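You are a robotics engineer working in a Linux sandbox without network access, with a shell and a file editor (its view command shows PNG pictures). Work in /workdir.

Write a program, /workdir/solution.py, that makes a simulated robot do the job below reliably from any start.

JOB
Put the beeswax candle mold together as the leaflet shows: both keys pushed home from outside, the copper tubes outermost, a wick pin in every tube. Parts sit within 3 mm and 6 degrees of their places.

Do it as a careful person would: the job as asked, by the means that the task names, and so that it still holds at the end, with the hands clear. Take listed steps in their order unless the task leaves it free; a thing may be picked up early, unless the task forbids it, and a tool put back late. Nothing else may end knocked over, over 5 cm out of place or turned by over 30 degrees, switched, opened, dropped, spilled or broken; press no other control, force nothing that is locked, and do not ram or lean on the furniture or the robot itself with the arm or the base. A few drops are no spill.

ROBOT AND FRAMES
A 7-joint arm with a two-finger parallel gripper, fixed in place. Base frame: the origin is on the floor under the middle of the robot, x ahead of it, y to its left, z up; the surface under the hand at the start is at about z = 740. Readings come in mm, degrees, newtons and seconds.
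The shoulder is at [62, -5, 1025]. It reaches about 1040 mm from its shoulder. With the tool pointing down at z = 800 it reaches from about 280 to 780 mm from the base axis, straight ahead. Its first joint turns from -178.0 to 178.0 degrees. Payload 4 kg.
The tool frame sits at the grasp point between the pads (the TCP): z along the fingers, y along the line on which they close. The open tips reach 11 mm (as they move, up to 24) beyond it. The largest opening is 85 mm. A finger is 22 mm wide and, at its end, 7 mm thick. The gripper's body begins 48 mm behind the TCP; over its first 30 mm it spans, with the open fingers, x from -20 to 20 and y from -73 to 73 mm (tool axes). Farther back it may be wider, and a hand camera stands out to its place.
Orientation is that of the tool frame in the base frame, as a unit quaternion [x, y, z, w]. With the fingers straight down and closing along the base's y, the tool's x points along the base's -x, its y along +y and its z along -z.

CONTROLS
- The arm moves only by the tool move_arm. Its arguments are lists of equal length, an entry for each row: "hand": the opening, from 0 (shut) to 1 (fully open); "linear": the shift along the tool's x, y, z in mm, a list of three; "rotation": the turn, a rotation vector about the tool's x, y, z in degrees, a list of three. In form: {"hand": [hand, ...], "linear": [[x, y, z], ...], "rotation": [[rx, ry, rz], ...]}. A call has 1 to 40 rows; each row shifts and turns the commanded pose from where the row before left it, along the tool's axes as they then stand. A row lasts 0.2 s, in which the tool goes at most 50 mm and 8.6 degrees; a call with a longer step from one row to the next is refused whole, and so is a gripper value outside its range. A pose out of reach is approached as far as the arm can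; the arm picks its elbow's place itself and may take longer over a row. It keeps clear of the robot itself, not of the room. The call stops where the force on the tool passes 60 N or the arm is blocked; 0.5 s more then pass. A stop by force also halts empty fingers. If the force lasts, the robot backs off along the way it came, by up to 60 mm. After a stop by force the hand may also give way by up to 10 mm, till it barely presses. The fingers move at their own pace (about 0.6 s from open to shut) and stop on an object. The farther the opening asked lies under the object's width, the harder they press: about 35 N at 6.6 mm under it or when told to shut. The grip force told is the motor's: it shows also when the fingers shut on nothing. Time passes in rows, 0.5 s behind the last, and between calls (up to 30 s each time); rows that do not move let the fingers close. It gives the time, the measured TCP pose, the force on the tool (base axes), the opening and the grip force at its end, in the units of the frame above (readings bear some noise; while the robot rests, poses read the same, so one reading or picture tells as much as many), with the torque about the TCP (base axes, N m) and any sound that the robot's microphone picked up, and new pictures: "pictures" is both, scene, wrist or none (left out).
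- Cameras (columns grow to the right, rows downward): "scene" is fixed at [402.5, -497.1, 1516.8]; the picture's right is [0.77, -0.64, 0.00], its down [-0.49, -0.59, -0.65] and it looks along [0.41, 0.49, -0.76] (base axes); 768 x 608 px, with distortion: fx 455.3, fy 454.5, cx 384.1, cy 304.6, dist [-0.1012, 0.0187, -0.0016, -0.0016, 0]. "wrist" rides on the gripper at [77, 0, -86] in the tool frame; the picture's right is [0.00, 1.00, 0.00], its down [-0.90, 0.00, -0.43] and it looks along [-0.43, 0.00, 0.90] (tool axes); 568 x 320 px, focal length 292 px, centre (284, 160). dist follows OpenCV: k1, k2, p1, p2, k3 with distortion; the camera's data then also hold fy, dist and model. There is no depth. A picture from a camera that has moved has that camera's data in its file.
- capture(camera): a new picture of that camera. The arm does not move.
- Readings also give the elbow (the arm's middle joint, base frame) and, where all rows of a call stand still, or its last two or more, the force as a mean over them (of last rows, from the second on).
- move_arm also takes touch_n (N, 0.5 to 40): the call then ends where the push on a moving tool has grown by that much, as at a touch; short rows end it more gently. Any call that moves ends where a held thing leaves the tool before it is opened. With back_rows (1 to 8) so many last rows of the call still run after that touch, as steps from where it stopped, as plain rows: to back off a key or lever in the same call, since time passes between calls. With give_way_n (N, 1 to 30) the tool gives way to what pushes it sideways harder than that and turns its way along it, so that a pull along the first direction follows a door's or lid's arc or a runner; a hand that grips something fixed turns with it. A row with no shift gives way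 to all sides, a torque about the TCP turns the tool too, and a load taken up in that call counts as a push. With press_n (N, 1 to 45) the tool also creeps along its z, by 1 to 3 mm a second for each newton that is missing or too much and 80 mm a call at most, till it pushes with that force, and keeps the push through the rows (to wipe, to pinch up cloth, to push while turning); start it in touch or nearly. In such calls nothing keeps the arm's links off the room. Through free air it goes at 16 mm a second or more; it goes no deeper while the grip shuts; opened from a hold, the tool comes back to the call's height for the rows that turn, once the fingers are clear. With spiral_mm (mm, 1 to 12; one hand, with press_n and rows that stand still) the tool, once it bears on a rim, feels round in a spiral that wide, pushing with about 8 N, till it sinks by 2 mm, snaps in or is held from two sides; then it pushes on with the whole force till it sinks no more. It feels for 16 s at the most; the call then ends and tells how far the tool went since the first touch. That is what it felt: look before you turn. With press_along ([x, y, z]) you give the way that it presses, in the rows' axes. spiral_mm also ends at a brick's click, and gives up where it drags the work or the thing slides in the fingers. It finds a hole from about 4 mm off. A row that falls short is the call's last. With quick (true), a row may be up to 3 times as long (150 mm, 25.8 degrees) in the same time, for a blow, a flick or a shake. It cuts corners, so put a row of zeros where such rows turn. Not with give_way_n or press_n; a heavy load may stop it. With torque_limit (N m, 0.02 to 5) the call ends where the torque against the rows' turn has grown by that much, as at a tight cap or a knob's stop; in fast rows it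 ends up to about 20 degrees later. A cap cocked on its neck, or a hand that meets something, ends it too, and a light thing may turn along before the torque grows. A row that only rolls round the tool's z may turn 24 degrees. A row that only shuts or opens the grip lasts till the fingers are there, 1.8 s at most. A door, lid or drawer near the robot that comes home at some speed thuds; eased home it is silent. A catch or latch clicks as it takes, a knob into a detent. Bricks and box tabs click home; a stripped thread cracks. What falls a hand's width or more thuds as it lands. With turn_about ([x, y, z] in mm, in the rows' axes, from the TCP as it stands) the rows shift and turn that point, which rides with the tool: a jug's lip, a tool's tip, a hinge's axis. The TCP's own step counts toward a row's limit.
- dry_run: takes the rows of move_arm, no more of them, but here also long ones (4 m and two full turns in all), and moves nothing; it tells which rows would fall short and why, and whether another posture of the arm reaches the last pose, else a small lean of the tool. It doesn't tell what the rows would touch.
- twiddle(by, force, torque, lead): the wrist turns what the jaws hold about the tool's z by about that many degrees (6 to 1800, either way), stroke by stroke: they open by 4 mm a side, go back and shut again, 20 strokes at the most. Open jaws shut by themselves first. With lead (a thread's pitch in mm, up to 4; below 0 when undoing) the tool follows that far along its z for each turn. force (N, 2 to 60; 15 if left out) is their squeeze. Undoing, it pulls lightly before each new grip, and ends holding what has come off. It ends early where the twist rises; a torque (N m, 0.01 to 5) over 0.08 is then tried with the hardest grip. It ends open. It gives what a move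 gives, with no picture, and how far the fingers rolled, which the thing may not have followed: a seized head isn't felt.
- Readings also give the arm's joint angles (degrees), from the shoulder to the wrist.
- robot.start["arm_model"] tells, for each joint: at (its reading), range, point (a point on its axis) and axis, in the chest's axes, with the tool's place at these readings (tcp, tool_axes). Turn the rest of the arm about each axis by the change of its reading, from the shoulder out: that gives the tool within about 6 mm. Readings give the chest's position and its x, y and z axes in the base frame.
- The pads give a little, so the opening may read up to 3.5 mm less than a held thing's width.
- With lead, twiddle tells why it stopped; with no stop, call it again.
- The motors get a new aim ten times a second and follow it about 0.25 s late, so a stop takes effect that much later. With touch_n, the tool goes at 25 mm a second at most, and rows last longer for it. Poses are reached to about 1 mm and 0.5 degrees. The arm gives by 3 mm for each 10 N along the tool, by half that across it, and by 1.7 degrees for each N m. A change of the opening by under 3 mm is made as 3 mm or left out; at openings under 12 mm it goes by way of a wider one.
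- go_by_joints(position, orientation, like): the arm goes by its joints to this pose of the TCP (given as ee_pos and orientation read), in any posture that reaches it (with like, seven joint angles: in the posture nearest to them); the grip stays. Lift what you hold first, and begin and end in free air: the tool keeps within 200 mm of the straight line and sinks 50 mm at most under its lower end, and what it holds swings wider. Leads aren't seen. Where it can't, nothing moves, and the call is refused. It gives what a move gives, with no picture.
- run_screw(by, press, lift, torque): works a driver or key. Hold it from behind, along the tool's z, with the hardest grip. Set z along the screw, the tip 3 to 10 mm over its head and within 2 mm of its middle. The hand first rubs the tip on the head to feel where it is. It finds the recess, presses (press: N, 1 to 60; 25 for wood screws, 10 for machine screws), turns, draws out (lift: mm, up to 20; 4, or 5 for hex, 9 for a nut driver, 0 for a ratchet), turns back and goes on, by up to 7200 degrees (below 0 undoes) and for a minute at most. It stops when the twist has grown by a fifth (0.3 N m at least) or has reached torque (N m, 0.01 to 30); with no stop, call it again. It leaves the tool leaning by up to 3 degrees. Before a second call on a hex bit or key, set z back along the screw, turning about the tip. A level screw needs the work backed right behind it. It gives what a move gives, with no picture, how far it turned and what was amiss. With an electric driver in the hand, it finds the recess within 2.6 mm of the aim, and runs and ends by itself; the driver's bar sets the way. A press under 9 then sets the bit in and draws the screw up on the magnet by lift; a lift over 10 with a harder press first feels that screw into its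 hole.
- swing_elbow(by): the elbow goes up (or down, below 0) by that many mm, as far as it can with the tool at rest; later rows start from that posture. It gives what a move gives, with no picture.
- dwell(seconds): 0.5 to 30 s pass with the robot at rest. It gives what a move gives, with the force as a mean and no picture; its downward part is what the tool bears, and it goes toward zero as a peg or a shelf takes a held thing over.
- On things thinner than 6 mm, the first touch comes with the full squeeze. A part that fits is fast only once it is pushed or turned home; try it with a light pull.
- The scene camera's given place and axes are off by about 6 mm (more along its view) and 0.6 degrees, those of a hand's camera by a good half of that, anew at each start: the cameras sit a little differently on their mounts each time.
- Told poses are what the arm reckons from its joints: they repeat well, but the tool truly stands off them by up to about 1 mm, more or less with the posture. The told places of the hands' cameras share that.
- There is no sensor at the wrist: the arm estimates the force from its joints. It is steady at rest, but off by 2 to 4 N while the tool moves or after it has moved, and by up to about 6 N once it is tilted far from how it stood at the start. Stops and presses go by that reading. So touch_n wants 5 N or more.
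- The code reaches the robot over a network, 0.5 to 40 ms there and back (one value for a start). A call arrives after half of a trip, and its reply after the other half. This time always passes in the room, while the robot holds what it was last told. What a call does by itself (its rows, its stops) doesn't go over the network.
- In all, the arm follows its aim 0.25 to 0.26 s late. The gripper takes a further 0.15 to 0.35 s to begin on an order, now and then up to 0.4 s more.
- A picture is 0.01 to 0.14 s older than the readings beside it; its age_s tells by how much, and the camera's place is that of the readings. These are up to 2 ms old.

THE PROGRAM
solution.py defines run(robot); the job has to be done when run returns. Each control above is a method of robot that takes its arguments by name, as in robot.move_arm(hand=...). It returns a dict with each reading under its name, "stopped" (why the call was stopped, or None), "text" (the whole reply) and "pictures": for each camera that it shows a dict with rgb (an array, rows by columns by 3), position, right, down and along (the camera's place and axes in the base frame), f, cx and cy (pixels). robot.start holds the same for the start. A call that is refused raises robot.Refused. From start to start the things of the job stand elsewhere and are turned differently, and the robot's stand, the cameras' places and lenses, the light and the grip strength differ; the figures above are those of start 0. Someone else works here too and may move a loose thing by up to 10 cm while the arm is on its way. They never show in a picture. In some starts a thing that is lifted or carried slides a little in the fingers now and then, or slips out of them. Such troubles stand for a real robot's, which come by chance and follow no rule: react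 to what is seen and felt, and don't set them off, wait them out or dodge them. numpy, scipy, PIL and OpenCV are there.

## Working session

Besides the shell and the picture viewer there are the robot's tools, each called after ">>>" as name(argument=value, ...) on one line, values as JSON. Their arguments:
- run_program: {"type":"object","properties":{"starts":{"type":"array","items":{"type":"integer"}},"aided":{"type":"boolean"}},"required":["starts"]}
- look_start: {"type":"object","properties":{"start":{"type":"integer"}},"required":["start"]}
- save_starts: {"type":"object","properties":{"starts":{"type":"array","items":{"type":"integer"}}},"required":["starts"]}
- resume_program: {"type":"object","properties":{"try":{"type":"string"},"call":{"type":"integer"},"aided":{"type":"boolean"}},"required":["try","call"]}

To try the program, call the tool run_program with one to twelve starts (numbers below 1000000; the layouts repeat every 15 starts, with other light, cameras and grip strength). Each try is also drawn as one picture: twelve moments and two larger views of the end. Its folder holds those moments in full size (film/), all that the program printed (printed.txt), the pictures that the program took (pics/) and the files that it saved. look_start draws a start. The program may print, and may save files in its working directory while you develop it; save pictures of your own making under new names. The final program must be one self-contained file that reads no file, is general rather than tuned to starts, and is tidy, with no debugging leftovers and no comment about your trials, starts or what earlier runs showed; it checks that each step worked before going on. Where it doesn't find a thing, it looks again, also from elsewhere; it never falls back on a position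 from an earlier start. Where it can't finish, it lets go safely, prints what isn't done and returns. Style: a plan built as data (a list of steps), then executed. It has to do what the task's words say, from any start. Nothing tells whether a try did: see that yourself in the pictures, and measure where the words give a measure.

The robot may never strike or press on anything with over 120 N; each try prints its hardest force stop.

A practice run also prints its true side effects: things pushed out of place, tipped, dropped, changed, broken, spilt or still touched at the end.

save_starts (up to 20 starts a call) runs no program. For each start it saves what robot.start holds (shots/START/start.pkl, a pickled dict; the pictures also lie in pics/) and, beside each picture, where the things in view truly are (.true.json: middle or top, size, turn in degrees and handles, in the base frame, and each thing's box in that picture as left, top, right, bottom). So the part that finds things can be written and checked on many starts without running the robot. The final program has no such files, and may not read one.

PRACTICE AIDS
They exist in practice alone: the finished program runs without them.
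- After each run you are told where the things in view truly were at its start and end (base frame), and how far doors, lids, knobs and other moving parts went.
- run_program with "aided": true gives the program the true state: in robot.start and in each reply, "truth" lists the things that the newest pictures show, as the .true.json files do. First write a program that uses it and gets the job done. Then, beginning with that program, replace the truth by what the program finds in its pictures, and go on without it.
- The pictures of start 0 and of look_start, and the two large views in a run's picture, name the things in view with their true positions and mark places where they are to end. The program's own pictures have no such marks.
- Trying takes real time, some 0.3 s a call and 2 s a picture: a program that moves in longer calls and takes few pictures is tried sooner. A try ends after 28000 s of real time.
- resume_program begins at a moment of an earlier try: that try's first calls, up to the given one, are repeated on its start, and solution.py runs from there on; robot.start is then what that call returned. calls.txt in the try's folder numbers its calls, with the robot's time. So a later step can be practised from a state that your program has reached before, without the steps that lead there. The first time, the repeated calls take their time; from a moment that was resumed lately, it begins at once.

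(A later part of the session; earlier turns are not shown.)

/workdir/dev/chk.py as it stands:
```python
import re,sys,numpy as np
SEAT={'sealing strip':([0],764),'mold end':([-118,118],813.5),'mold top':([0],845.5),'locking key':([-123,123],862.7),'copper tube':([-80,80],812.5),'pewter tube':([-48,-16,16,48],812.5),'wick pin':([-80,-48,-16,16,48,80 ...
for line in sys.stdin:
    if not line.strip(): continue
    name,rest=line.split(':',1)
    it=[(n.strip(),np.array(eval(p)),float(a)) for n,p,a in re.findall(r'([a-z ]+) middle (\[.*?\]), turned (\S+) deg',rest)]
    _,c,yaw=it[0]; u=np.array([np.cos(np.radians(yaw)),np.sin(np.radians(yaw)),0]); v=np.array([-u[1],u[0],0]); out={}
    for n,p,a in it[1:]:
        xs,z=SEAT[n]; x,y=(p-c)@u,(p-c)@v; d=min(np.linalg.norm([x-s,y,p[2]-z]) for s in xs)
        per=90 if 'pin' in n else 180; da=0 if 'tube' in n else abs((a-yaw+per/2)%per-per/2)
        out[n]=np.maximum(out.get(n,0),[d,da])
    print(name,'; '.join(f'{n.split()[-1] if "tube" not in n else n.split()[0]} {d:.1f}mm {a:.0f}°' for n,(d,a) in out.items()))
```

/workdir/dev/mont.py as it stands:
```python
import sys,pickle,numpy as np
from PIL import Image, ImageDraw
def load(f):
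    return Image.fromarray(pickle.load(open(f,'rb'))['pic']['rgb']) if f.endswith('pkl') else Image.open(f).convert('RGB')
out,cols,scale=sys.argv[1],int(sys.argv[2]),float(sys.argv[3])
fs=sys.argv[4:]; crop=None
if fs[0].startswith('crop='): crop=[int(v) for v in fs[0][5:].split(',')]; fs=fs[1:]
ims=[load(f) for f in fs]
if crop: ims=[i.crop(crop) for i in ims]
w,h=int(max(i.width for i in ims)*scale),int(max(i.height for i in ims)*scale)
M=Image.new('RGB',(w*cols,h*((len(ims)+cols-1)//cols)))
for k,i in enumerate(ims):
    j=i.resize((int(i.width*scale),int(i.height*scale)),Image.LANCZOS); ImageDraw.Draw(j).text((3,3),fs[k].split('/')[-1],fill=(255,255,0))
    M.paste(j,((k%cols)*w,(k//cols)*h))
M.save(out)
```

>>> run_program(starts=[3020,3021,3017,3010,3011])

```text
start 3020: the program ran to its end; ended at 1130 s after 352 calls; force stops 0; side effects: none; picture: runs/035_start3020/film.png
truly, at the start (base frame, mm): mold base middle [465.0, 263.0, 752.0], turned 101.0 degrees; sealing strip middle [525.0, 527.0, 758.0], turned 0.0 degrees; mold end middle [480.0, 463.0, 816.0], turned -90.0 degrees; locking key middle [360.0, 478.0, 758.0], turned -39.0 degrees; mold end middle [580.0, 463.0, 816.0], turned -90.0 degrees; locking key middle [343.0, 385.0, 750.0], turned -54.0 degrees; mold top middle [485.0, 602.0, 764.0], turned 0.0 degrees; copper tube middle [380.0, -95.0, 802.0], turned -90.0 degrees; wick pin middle [526.0, -27.0, 803.0], turned -90.0 degrees; pewter tube middle [457.0, 60.0, 751.0], turned 50.0 degrees; wick pin middle [526.0, -97.0, 803.0], turned -90.0 degrees; pewter tube middle [679.0, -130.0, 751.0], turned -23.0 degrees; wick pin middle [526.0, -167.0, 803.0], turned -90.0 degrees; pewter tube middle [445.0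, -95.0, 802.0], turned -90.0 degrees; wick pin middle [591.0, -27.0, 803.0], turned -90.0 degrees; pewter tube middle [357.0, -219.0, 751.0], turned 57.0 degrees
truly, at the end (base frame, mm): mold base middle [465.0, 263.0, 752.0], turned 101.0 degrees; mold end middle [443.0, 380.0, 814.0], turned -79.0 degrees; locking key middle [488.0, 143.0, 863.0], turned -79.0 degrees; mold end middle [487.0, 148.0, 814.0], turned 101.0 degrees; locking key middle [441.0, 385.0, 863.0], turned 101.0 degrees; mold top middle [465.0, 263.0, 846.0], turned 101.0 degrees; copper tube middle [450.0, 343.0, 813.0], turned -7.0 degrees; wick pin middle [451.0, 343.0, 834.0], turned 10.0 degrees; pewter tube middle [468.0, 249.0, 813.0], turned -103.0 degrees; wick pin middle [456.0, 312.0, 834.0], turned 10.0 degrees; pewter tube middle [462.0, 280.0, 813.0], turned -124.0 degrees; wick pin middle [462.0, 280.0, 834.0], turned 10.0 degrees; pewter tube middle [456.0, 311.0, 813.0], turned 2.0 degrees; wick pin middle [468.0, 248.0, 834.0], turned 11.0 degrees; pewter tube middle [474.0, 217.0, 813.0], turned 9.0 degrees; wick pin middle [473.0, 217.0, 834.0], turned 10.0 degrees
The mold is assembled.

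start 3021: the program ran to its end; ended at 1022 s after 336 calls; force stops 0; side effects: none; picture: runs/035_start3021/film.png
truly, at the start (base frame, mm): mold base middle [544.0, 81.0, 752.0], turned 1.0 degrees; sealing strip middle [578.0, 367.0, 758.0], turned -5.0 degrees; mold end middle [528.0, 307.0, 816.0], turned -95.0 degrees; locking key middle [469.0, 252.0, 750.0], turned -176.0 degrees; mold end middle [628.0, 299.0, 816.0], turned -95.0 degrees; locking key middle [397.0, 342.0, 758.0], turned -16.0 degrees; mold top middle [545.0, 445.0, 764.0], turned -5.0 degrees; copper tube middle [446.0, -240.0, 802.0], turned -87.0 degrees; wick pin middle [588.0, -163.0, 803.0], turned -87.0 degrees; pewter tube middle [582.0, -386.0, 751.0], turned -122.0 degrees; wick pin middle [592.0, -233.0, 803.0], turned -87.0 degrees; pewter tube middle [450.0, -310.0, 802.0], turned -87.0 degrees; wick pin middle [596.0, -303.0, 803.0], turned -87.0 degrees; pewter tube middle [545.0, -216.0, 802.0], turned -92.0 degrees; wick pin middle [653.0, -160.0, 803.0], turned -87.0 degrees; pewter tube middle [515.0, -306.0, 802.0], turned -87.0 degrees
truly, at the end (base frame, mm): mold base middle [545.0, 81.0, 752.0], turned 1.0 degrees; sealing strip middle [544.0, 81.0, 764.0], turned 1.0 degrees; mold end middle [426.0, 78.0, 814.0], turned 1.0 degrees; locking key middle [668.0, 84.0, 863.0], turned 1.0 degrees; mold end middle [662.0, 84.0, 814.0], turned 1.0 degrees; locking key middle [421.0, 78.0, 863.0], turned -179.0 degrees; mold top middle [544.0, 81.0, 846.0], turned 2.0 degrees; copper tube middle [464.0, 79.0, 813.0], turned -34.0 degrees; wick pin middle [465.0, 78.0, 834.0], turned -89.0 degrees; pewter tube middle [593.0, 83.0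, 813.0], turned 177.0 degrees; wick pin middle [497.0, 79.0, 834.0], turned -89.0 degrees; pewter tube middle [497.0, 79.0, 813.0], turned -39.0 degrees; wick pin middle [529.0, 80.0, 834.0], turned -89.0 degrees; pewter tube middle [529.0, 80.0, 813.0], turned -60.0 degrees; wick pin middle [561.0, 81.0, 834.0], turned -90.0 degrees; pewter tube middle [560.0, 82.0, 813.0], turned -55.0 degrees
key 1: not in its place any more
The mold is assembled.

start 3017: the program ran to its end; ended at 1111 s after 354 calls; force stops 0; side effects: none; picture: runs/035_start3017/film.png
truly, at the start (base frame, mm): mold base middle [614.0, 192.0, 752.0], turned -76.0 degrees; sealing strip middle [575.0, 477.0, 758.0], turned 0.0 degrees; mold end middle [530.0, 413.0, 816.0], turned -90.0 degrees; locking key middle [442.0, 335.0, 750.0], turned -126.0 degrees; mold end middle [630.0, 413.0, 816.0], turned -90.0 degrees; locking key middle [456.0, 407.0, 758.0], turned 175.0 degrees; mold top middle [500.0, 595.0, 759.0], turned 21.0 degrees; copper tube middle [429.0, -131.0, 802.0], turned -90.0 degrees; wick pin middle [576.0, -64.0, 803.0], turned -90.0 degrees; pewter tube middle [381.0, -159.0, 751.0], turned -177.0 degrees; wick pin middle [575.0, -134.0, 803.0], turned -90.0 degrees; pewter tube middle [428.0, -201.0, 802.0], turned -90.0 degrees; wick pin middle [575.0, -204.0, 803.0], turned -90.0 degrees; pewter tube middle [494.0, -132.0, 802.0], turned -90.0 degrees; wick pin middle [641.0, -64.0, 803.0], turned -90.0 degrees; pewter tube middle [731.0, -198.0, 751.0], turned 75.0 degrees
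truly, at the end (base frame, mm): mold base middle [614.0, 192.0, 752.0], turned -76.0 degrees; sealing strip middle [614.0, 192.0, 764.0], turned 103.0 degrees; mold end middle [586.0, 306.0, 814.0], turned -76.0 degrees; locking key middle [585.0, 313.0, 863.0], turned 103.0 degrees; mold end middle [642.0, 77.0, 814.0], turned -76.0 degrees; locking key middle [643.0, 71.0, 863.0], turned -76.0 degrees; mold top middle [615.0, 192.0, 846.0], turned 104.0 degrees; copper tube middle [597.0, 270.0, 813.0], turned -4.0 degrees; wick pin middle [596.0, 271.0, 834.0], turned 14.0 degrees; pewter tube middle [627.0, 145.0, 813.0], turned 173.0 degrees; wick pin middle [603.0, 238.0, 834.0], turned 15.0 degrees; pewter tube middle [604.0, 238.0, 813.0], turned 26.0 degrees; wick pin middle [613.0, 206.0, 834.0], turned 12.0 degrees; pewter tube middle [612.0, 207.0, 813.0], turned 7.0 degrees; wick pin middle [620.0, 175.0, 834.0], turned 14.0 degrees; pewter tube middle [619.0, 176.0, 813.0], turned 121.0 degrees
The mold is assembled.

start 3010: the program ran to its end; ended at 1058 s after 355 calls; force stops 0; side effects: none; picture: runs/035_start3010/film.png
truly, at the start (base frame, mm): mold base middle [560.0, -3.0, 752.0], turned 132.0 degrees; sealing strip middle [575.0, 327.0, 758.0], turned 0.0 degrees; mold end middle [530.0, 263.0, 816.0], turned -90.0 degrees; locking key middle [390.0, 310.0, 758.0], turned -46.0 degrees; mold end middle [630.0, 263.0, 816.0], turned -90.0 degrees; locking key middle [559.0, 187.0, 750.0], turned -110.0 degrees; mold top middle [548.0, 419.0, 764.0], turned 178.0 degrees; copper tube middle [431.0, -285.0, 802.0], turned -89.0 degrees; wick pin middle [577.0, -215.0, 803.0], turned -89.0 degrees; pewter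 tube middle [429.0, -429.0, 751.0], turned 47.0 degrees; wick pin middle [578.0, -285.0, 803.0], turned -89.0 degrees; pewter tube middle [432.0, -355.0, 802.0], turned -89.0 degrees; wick pin middle [578.0, -355.0, 803.0], turned -89.0 degrees; pewter tube middle [699.0, -342.0, 751.0], turned 1.0 degrees; wick pin middle [641.0, -214.0, 803.0], turned -89.0 degrees; pewter tube middle [497.0, -355.0, 802.0], turned -89.0 degrees
truly, at the end (base frame, mm): mold base middle [562.0, -7.0, 752.0], turned 132.0 degrees; sealing strip middle [562.0, -6.0, 764.0], turned -48.0 degrees; mold end middle [483.0, 81.0, 814.0], turned -48.0 degrees; locking key middle [480.0, 85.0, 863.0], turned 132.0 degrees; mold end middle [641.0, -94.0, 814.0], turned -48.0 degrees; locking key middle [645.0, -98.0, 863.0], turned -48.0 degrees; mold top middle [563.0, -6.0, 846.0], turned 132.0 degrees; copper tube middle [509.0, 53.0, 813.0], turned -68.0 degrees; wick pin middle [510.0, 53.0, 834.0], turned -138.0 degrees; pewter tube middle [573.0, -18.0, 813.0], turned 167.0 degrees; wick pin middle [531.0, 29.0, 834.0], turned -139.0 degrees; pewter tube middle [530.0, 29.0, 813.0], turned -67.0 degrees; wick pin middle [572.0, -18.0, 834.0], turned -139.0 degrees; pewter tube middle [595.0, -42.0, 813.0], turned 102.0 degrees; wick pin middle [551.0, 6.0, 834.0], turned -137.0 degrees; pewter tube middle [552.0, 6.0, 813.0], turned -72.0 degrees
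tube 4: the arm stopped on its way: stopped in row 4: the held thing left the tool; the commanded pose is now the measured one
the pewter slipped out of the fingers
key 1: not in its place any more
The mold is assembled.

start 3011: the program ran to its end; ended at 1129 s after 376 calls; force stops 0; side effects: none; picture: runs/035_start3011/film.png
truly, at the start (base frame, mm): mold base middle [465.0, 114.0, 752.0], turned 93.0 degrees; sealing strip middle [525.0, 427.0, 758.0], turned 0.0 degrees; mold end middle [480.0, 363.0, 816.0], turned -90.0 degrees; locking key middle [371.0, 425.0, 758.0], turned 0.0 degrees; mold end middle [580.0, 363.0, 816.0], turned -90.0 degrees; locking key middle [565.0, 302.0, 750.0], turned 165.0 degrees; mold top middle [494.0, 549.0, 758.0], turned 156.0 degrees; copper tube middle [380.0, -195.0, 802.0], turned -90.0 degrees; wick pin middle [526.0, -127.0, 803.0], turned -90.0 degrees; pewter tube middle [345.0, -34.0, 751.0], turned 8.0 degrees; wick pin middle [526.0, -197.0, 803.0], turned -90.0 degrees; pewter tube middle [380.0, -265.0, 802.0], turned -90.0 degrees; wick pin middle [526.0, -267.0, 803.0], turned -90.0 degrees; pewter tube middle [677.0, -265.0, 751.0], turned 152.0 degrees; wick pin middle [591.0, -127.0, 803.0], turned -90.0 degrees; pewter tube middle [445.0, -265.0, 802.0], turned -90.0 degrees
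truly, at the end (base frame, mm): mold base middle [465.0, 114.0, 752.0], turned 93.0 degrees; mold end middle [460.0, 232.0, 814.0], turned -87.0 degrees; locking key middle [459.0, 237.0, 863.0], turned 93.0 degrees; mold end middle [471.0, -4.0, 814.0], turned -87.0 degrees; locking key middle [471.0, -9.0, 863.0], turned -87.0 degrees; mold top middle [466.0, 114.0, 846.0], turned -87.0 degrees; copper tube middle [462.0, 194.0, 813.0], turned 2.0 degrees; wick pin middle [462.0, 195.0, 834.0], turned 2.0 degrees; pewter tube middle [467.0, 98.0, 813.0], turned 13.0 degrees; wick pin middle [464.0, 162.0, 834.0], turned 2.0 degrees; pewter tube middle [464.0, 163.0, 813.0], turned 14.0 degrees; wick pin middle [465.0, 130.0, 834.0], turned 2.0 degrees; pewter tube middle [467.0, 66.0, 813.0], turned -128.0 degrees; wick pin middle [466.0, 97.0, 834.0], turned 3.0 degrees; pewter tube middle [464.0, 130.0, 813.0], turned -2.0 degrees; wick pin middle [467.0, 66.0, 834.0], turned 2.0 degrees
sealing strip: the arm stopped on its way: stopped in row 13: the held thing left the tool; the commanded pose is now the measured one
the strip slipped out of the fingers
sealing strip: the arm stopped on its way: stopped in row 8: the held thing left the tool; the commanded pose is now the measured one
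the strip slipped out of the fingers
tube 6: the copper slipped out of the fingers
tube 6: the copper slipped out of the fingers
The mold is assembled.
```

```bash
cd /workdir; python dev/chk.py <<'E'
3020: mold base middle [465.0, 263.0, 752.0], turned 101.0 degrees; mold end middle [443.0, 380.0, 814.0], turned -79.0 degrees; locking key middle [488.0, 143.0, 863.0], turned -79.0 degrees; mold end middle [487.0, 148.0, 814.0], turned 101.0 degrees; locking key middle [441.0, 385.0, 863.0], turned 101.0 degrees; mold top middle [465.0, 263.0, 846.0], turned 101.0 degrees; copper tube middle [450.0, 343.0, 813.0], turned -7.0 degrees; wick pin middle [451.0, 343.0, 834.0], turned 10.0 degrees; pewter tube middle [468.0, 249.0, 813.0], turned -103.0 degrees; wick pin middle [456.0, 312.0, 834.0], turned 10.0 degrees; pewter tube middle [462.0, 280.0, 813.0], turned -124.0 degrees; wick pin middle [462.0, 280.0, 834.0], turned 10.0 degrees; pewter tube middle [456.0, 311.0, 813.0], turned 2.0 degrees; wick pin middle [468.0, 248.0, 834.0], turned 11.0 degrees; pewter tube middle [474.0, 217.0, 813.0], turned 9.0 degrees; wick pin middle [473.0, 217.0, 834.0], turned 10.0 degrees
3021: mold base middle [545.0, 81.0, 752.0], turned 1.0 degrees; sealing strip middle [544.0, 81.0, 764.0], turned 1.0 degrees; mold end middle [426.0, 78.0, 814.0], turned 1.0 degrees; locking key middle [668.0, 84.0, 863.0], turned 1.0 degrees; mold end middle [662.0, 84.0, 814.0], turned 1.0 degrees; locking key middle [421.0, 78.0, 863.0], turned -179.0 degrees; mold top middle [544.0, 81.0, 846.0], turned 2.0 degrees; copper tube middle [464.0, 79.0, 813.0], turned -34.0 degrees; wick pin middle [465.0, 78.0, 834.0], turned -89.0 degrees; pewter tube middle [593.0, 83.0, 813.0], turned 177.0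 degrees; wick pin middle [497.0, 79.0, 834.0], turned -89.0 degrees; pewter tube middle [497.0, 79.0, 813.0], turned -39.0 degrees; wick pin middle [529.0, 80.0, 834.0], turned -89.0 degrees; pewter tube middle [529.0, 80.0, 813.0], turned -60.0 degrees; wick pin middle [561.0, 81.0, 834.0], turned -90.0 degrees; pewter tube middle [560.0, 82.0, 813.0], turned -55.0 degrees
3017: mold base middle [614.0, 192.0, 752.0], turned -76.0 degrees; sealing strip middle [614.0, 192.0, 764.0], turned 103.0 degrees; mold end middle [586.0, 306.0, 814.0], turned -76.0 degrees; locking key middle [585.0, 313.0, 863.0], turned 103.0 degrees; mold end middle [642.0, 77.0, 814.0], turned -76.0 degrees; locking key middle [643.0, 71.0, 863.0], turned -76.0 degrees; mold top middle [615.0, 192.0, 846.0], turned 104.0 degrees; copper tube middle [597.0, 270.0, 813.0], turned -4.0 degrees; wick pin middle [596.0, 271.0, 834.0], turned 14.0 degrees; pewter tube middle [627.0, 145.0, 813.0], turned 173.0 degrees; wick pin middle [603.0, 238.0, 834.0], turned 15.0 degrees; pewter tube middle [604.0, 238.0, 813.0], turned 26.0 degrees; wick pin middle [613.0, 206.0, 834.0], turned 12.0 degrees; pewter tube middle [612.0, 207.0, 813.0], turned 7.0 degrees; wick pin middle [620.0, 175.0, 834.0], turned 14.0 degrees; pewter tube middle [619.0, 176.0, 813.0], turned 121.0 degrees
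3010: mold base middle [562.0, -7.0, 752.0], turned 132.0 degrees; sealing strip middle [562.0, -6.0, 764.0], turned -48.0 degrees; mold end middle [483.0, 81.0, 814.0], turned -48.0 degrees; locking key middle [480.0, 85.0, 863.0], turned 132.0 degrees; mold end middle [641.0, -94.0, 814.0], turned -48.0 degrees; locking key middle [645.0, -98.0, 863.0], turned -48.0 degrees; mold top middle [563.0, -6.0, 846.0], turned 132.0 degrees; copper tube middle [509.0, 53.0, 813.0], turned -68.0 degrees; wick pin middle [510.0, 53.0, 834.0], turned -138.0 degrees; pewter tube middle [573.0, -18.0, 813.0], turned 167.0 degrees; wick pin middle [531.0, 29.0, 834.0], turned -139.0 degrees; pewter tube middle [530.0, 29.0, 813.0], turned -67.0 degrees; wick pin middle [572.0, -18.0, 834.0], turned -139.0 degrees; pewter tube middle [595.0, -42.0, 813.0], turned 102.0 degrees; wick pin middle [551.0, 6.0, 834.0], turned -137.0 degrees; pewter tube middle [552.0, 6.0, 813.0], turned -72.0 degrees
3011: mold base middle [465.0, 114.0, 752.0], turned 93.0 degrees; mold end middle [460.0, 232.0, 814.0], turned -87.0 degrees; locking key middle [459.0, 237.0, 863.0], turned 93.0 degrees; mold end middle [471.0, -4.0, 814.0], turned -87.0 degrees; locking key middle [471.0, -9.0, 863.0], turned -87.0 degrees; mold top middle [466.0, 114.0, 846.0], turned -87.0 degrees; copper tube middle [462.0, 194.0, 813.0], turned 2.0 degrees; wick pin middle [462.0, 195.0, 834.0], turned 2.0 degrees; pewter tube middle [467.0, 98.0, 813.0], turned 13.0 degrees; wick pin middle [464.0, 162.0, 834.0], turned 2.0 degrees; pewter tube middle [464.0, 163.0, 813.0], turned 14.0 degrees; wick pin middle [465.0, 130.0, 834.0], turned 2.0 degrees; pewter tube middle [467.0, 66.0, 813.0], turned -128.0 degrees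; wick pin middle [466.0, 97.0, 834.0], turned 3.0 degrees; pewter tube middle [464.0, 130.0, 813.0], turned -2.0 degrees; wick pin middle [467.0, 66.0, 834.0], turned 2.0 degrees
E
f=""; for d in runs/035*; do f="$f $(ls $d/pics/*_wrist.png | tail -3 | head -1) $(ls $d/pics/*_wrist.png | tail -1)"; done; python dev/mont.py v/e35.png 2 1 $f; echo $f; ls -ld --time-style=full-iso runs/035*; cmp solution.py runs/035_start3020/solution.py
```

```text
3020 end 1.4mm 0°; key 1.4mm 0°; top 0.5mm 0°; copper 1.6mm 0°; pin 2.0mm 1°; pewter 1.8mm 0°
3021 strip 1.0mm 0°; end 1.5mm 0°; key 1.4mm 0°; top 1.1mm 1°; copper 1.3mm 0°; pin 1.7mm 1°; pewter 1.3mm 0°
3017 strip 0.0mm 1°; end 0.9mm 0°; key 1.8mm 1°; top 1.1mm 0°; copper 2.4mm 0°; pin 3.3mm 2°; pewter 2.0mm 0°
3010 strip 1.0mm 0°; end 0.9mm 0°; key 0.9mm 0°; top 1.5mm 0°; copper 0.9mm 0°; pin 1.7mm 1°; pewter 1.4mm 0°
3011 end 1.3mm 0°; key 0.6mm 0°; top 1.1mm 0°; copper 1.3mm 0°; pin 1.7mm 1°; pewter 1.9mm 0°
runs/035_start3010/pics/399_wrist.png runs/035_start3010/pics/401_wrist.png runs/035_start3011/pics/422_wrist.png runs/035_start3011/pics/424_wrist.png runs/035_start3017/pics/398_wrist.png runs/035_start3017/pics/400_wrist.png runs/035_start3020/pics/397_wrist.png runs/035_start3020/pics/399_wrist.png runs/035_start3021/pics/378_wrist.png runs/035_start3021/pics/380_wrist.png
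drwxr-xr-x 4 agent agent 4096 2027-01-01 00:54:28.859350245 +0000 runs/035_start3010
drwxr-xr-x 4 agent agent 4096 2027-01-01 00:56:17.415354823 +0000 runs/035_start3011
drwxr-xr-x 4 agent agent 4096 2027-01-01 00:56:04.115354262 +0000 runs/035_start3017
drwxr-xr-x 4 agent agent 4096 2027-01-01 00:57:26.511357738 +0000 runs/035_start3020
drwxr-xr-x 4 agent agent 4096 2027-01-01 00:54:29.759350283 +0000 runs/035_start3021
```

View /workdir/v/e35.png

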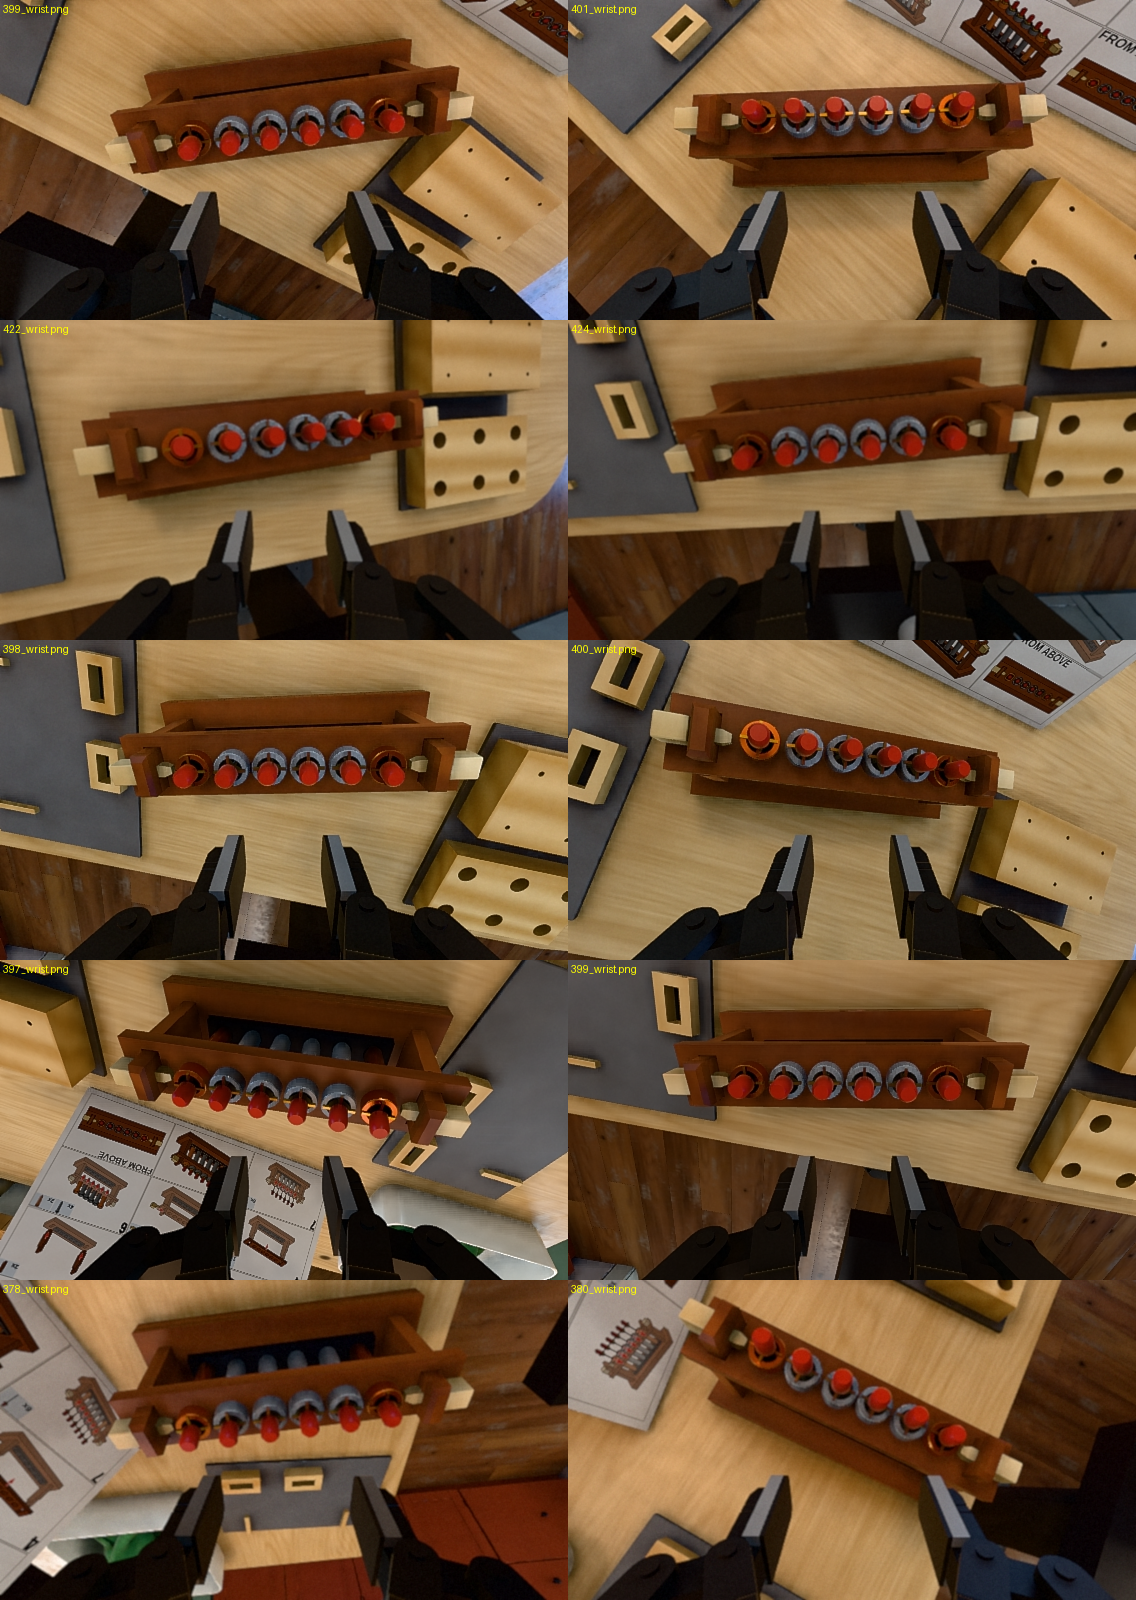

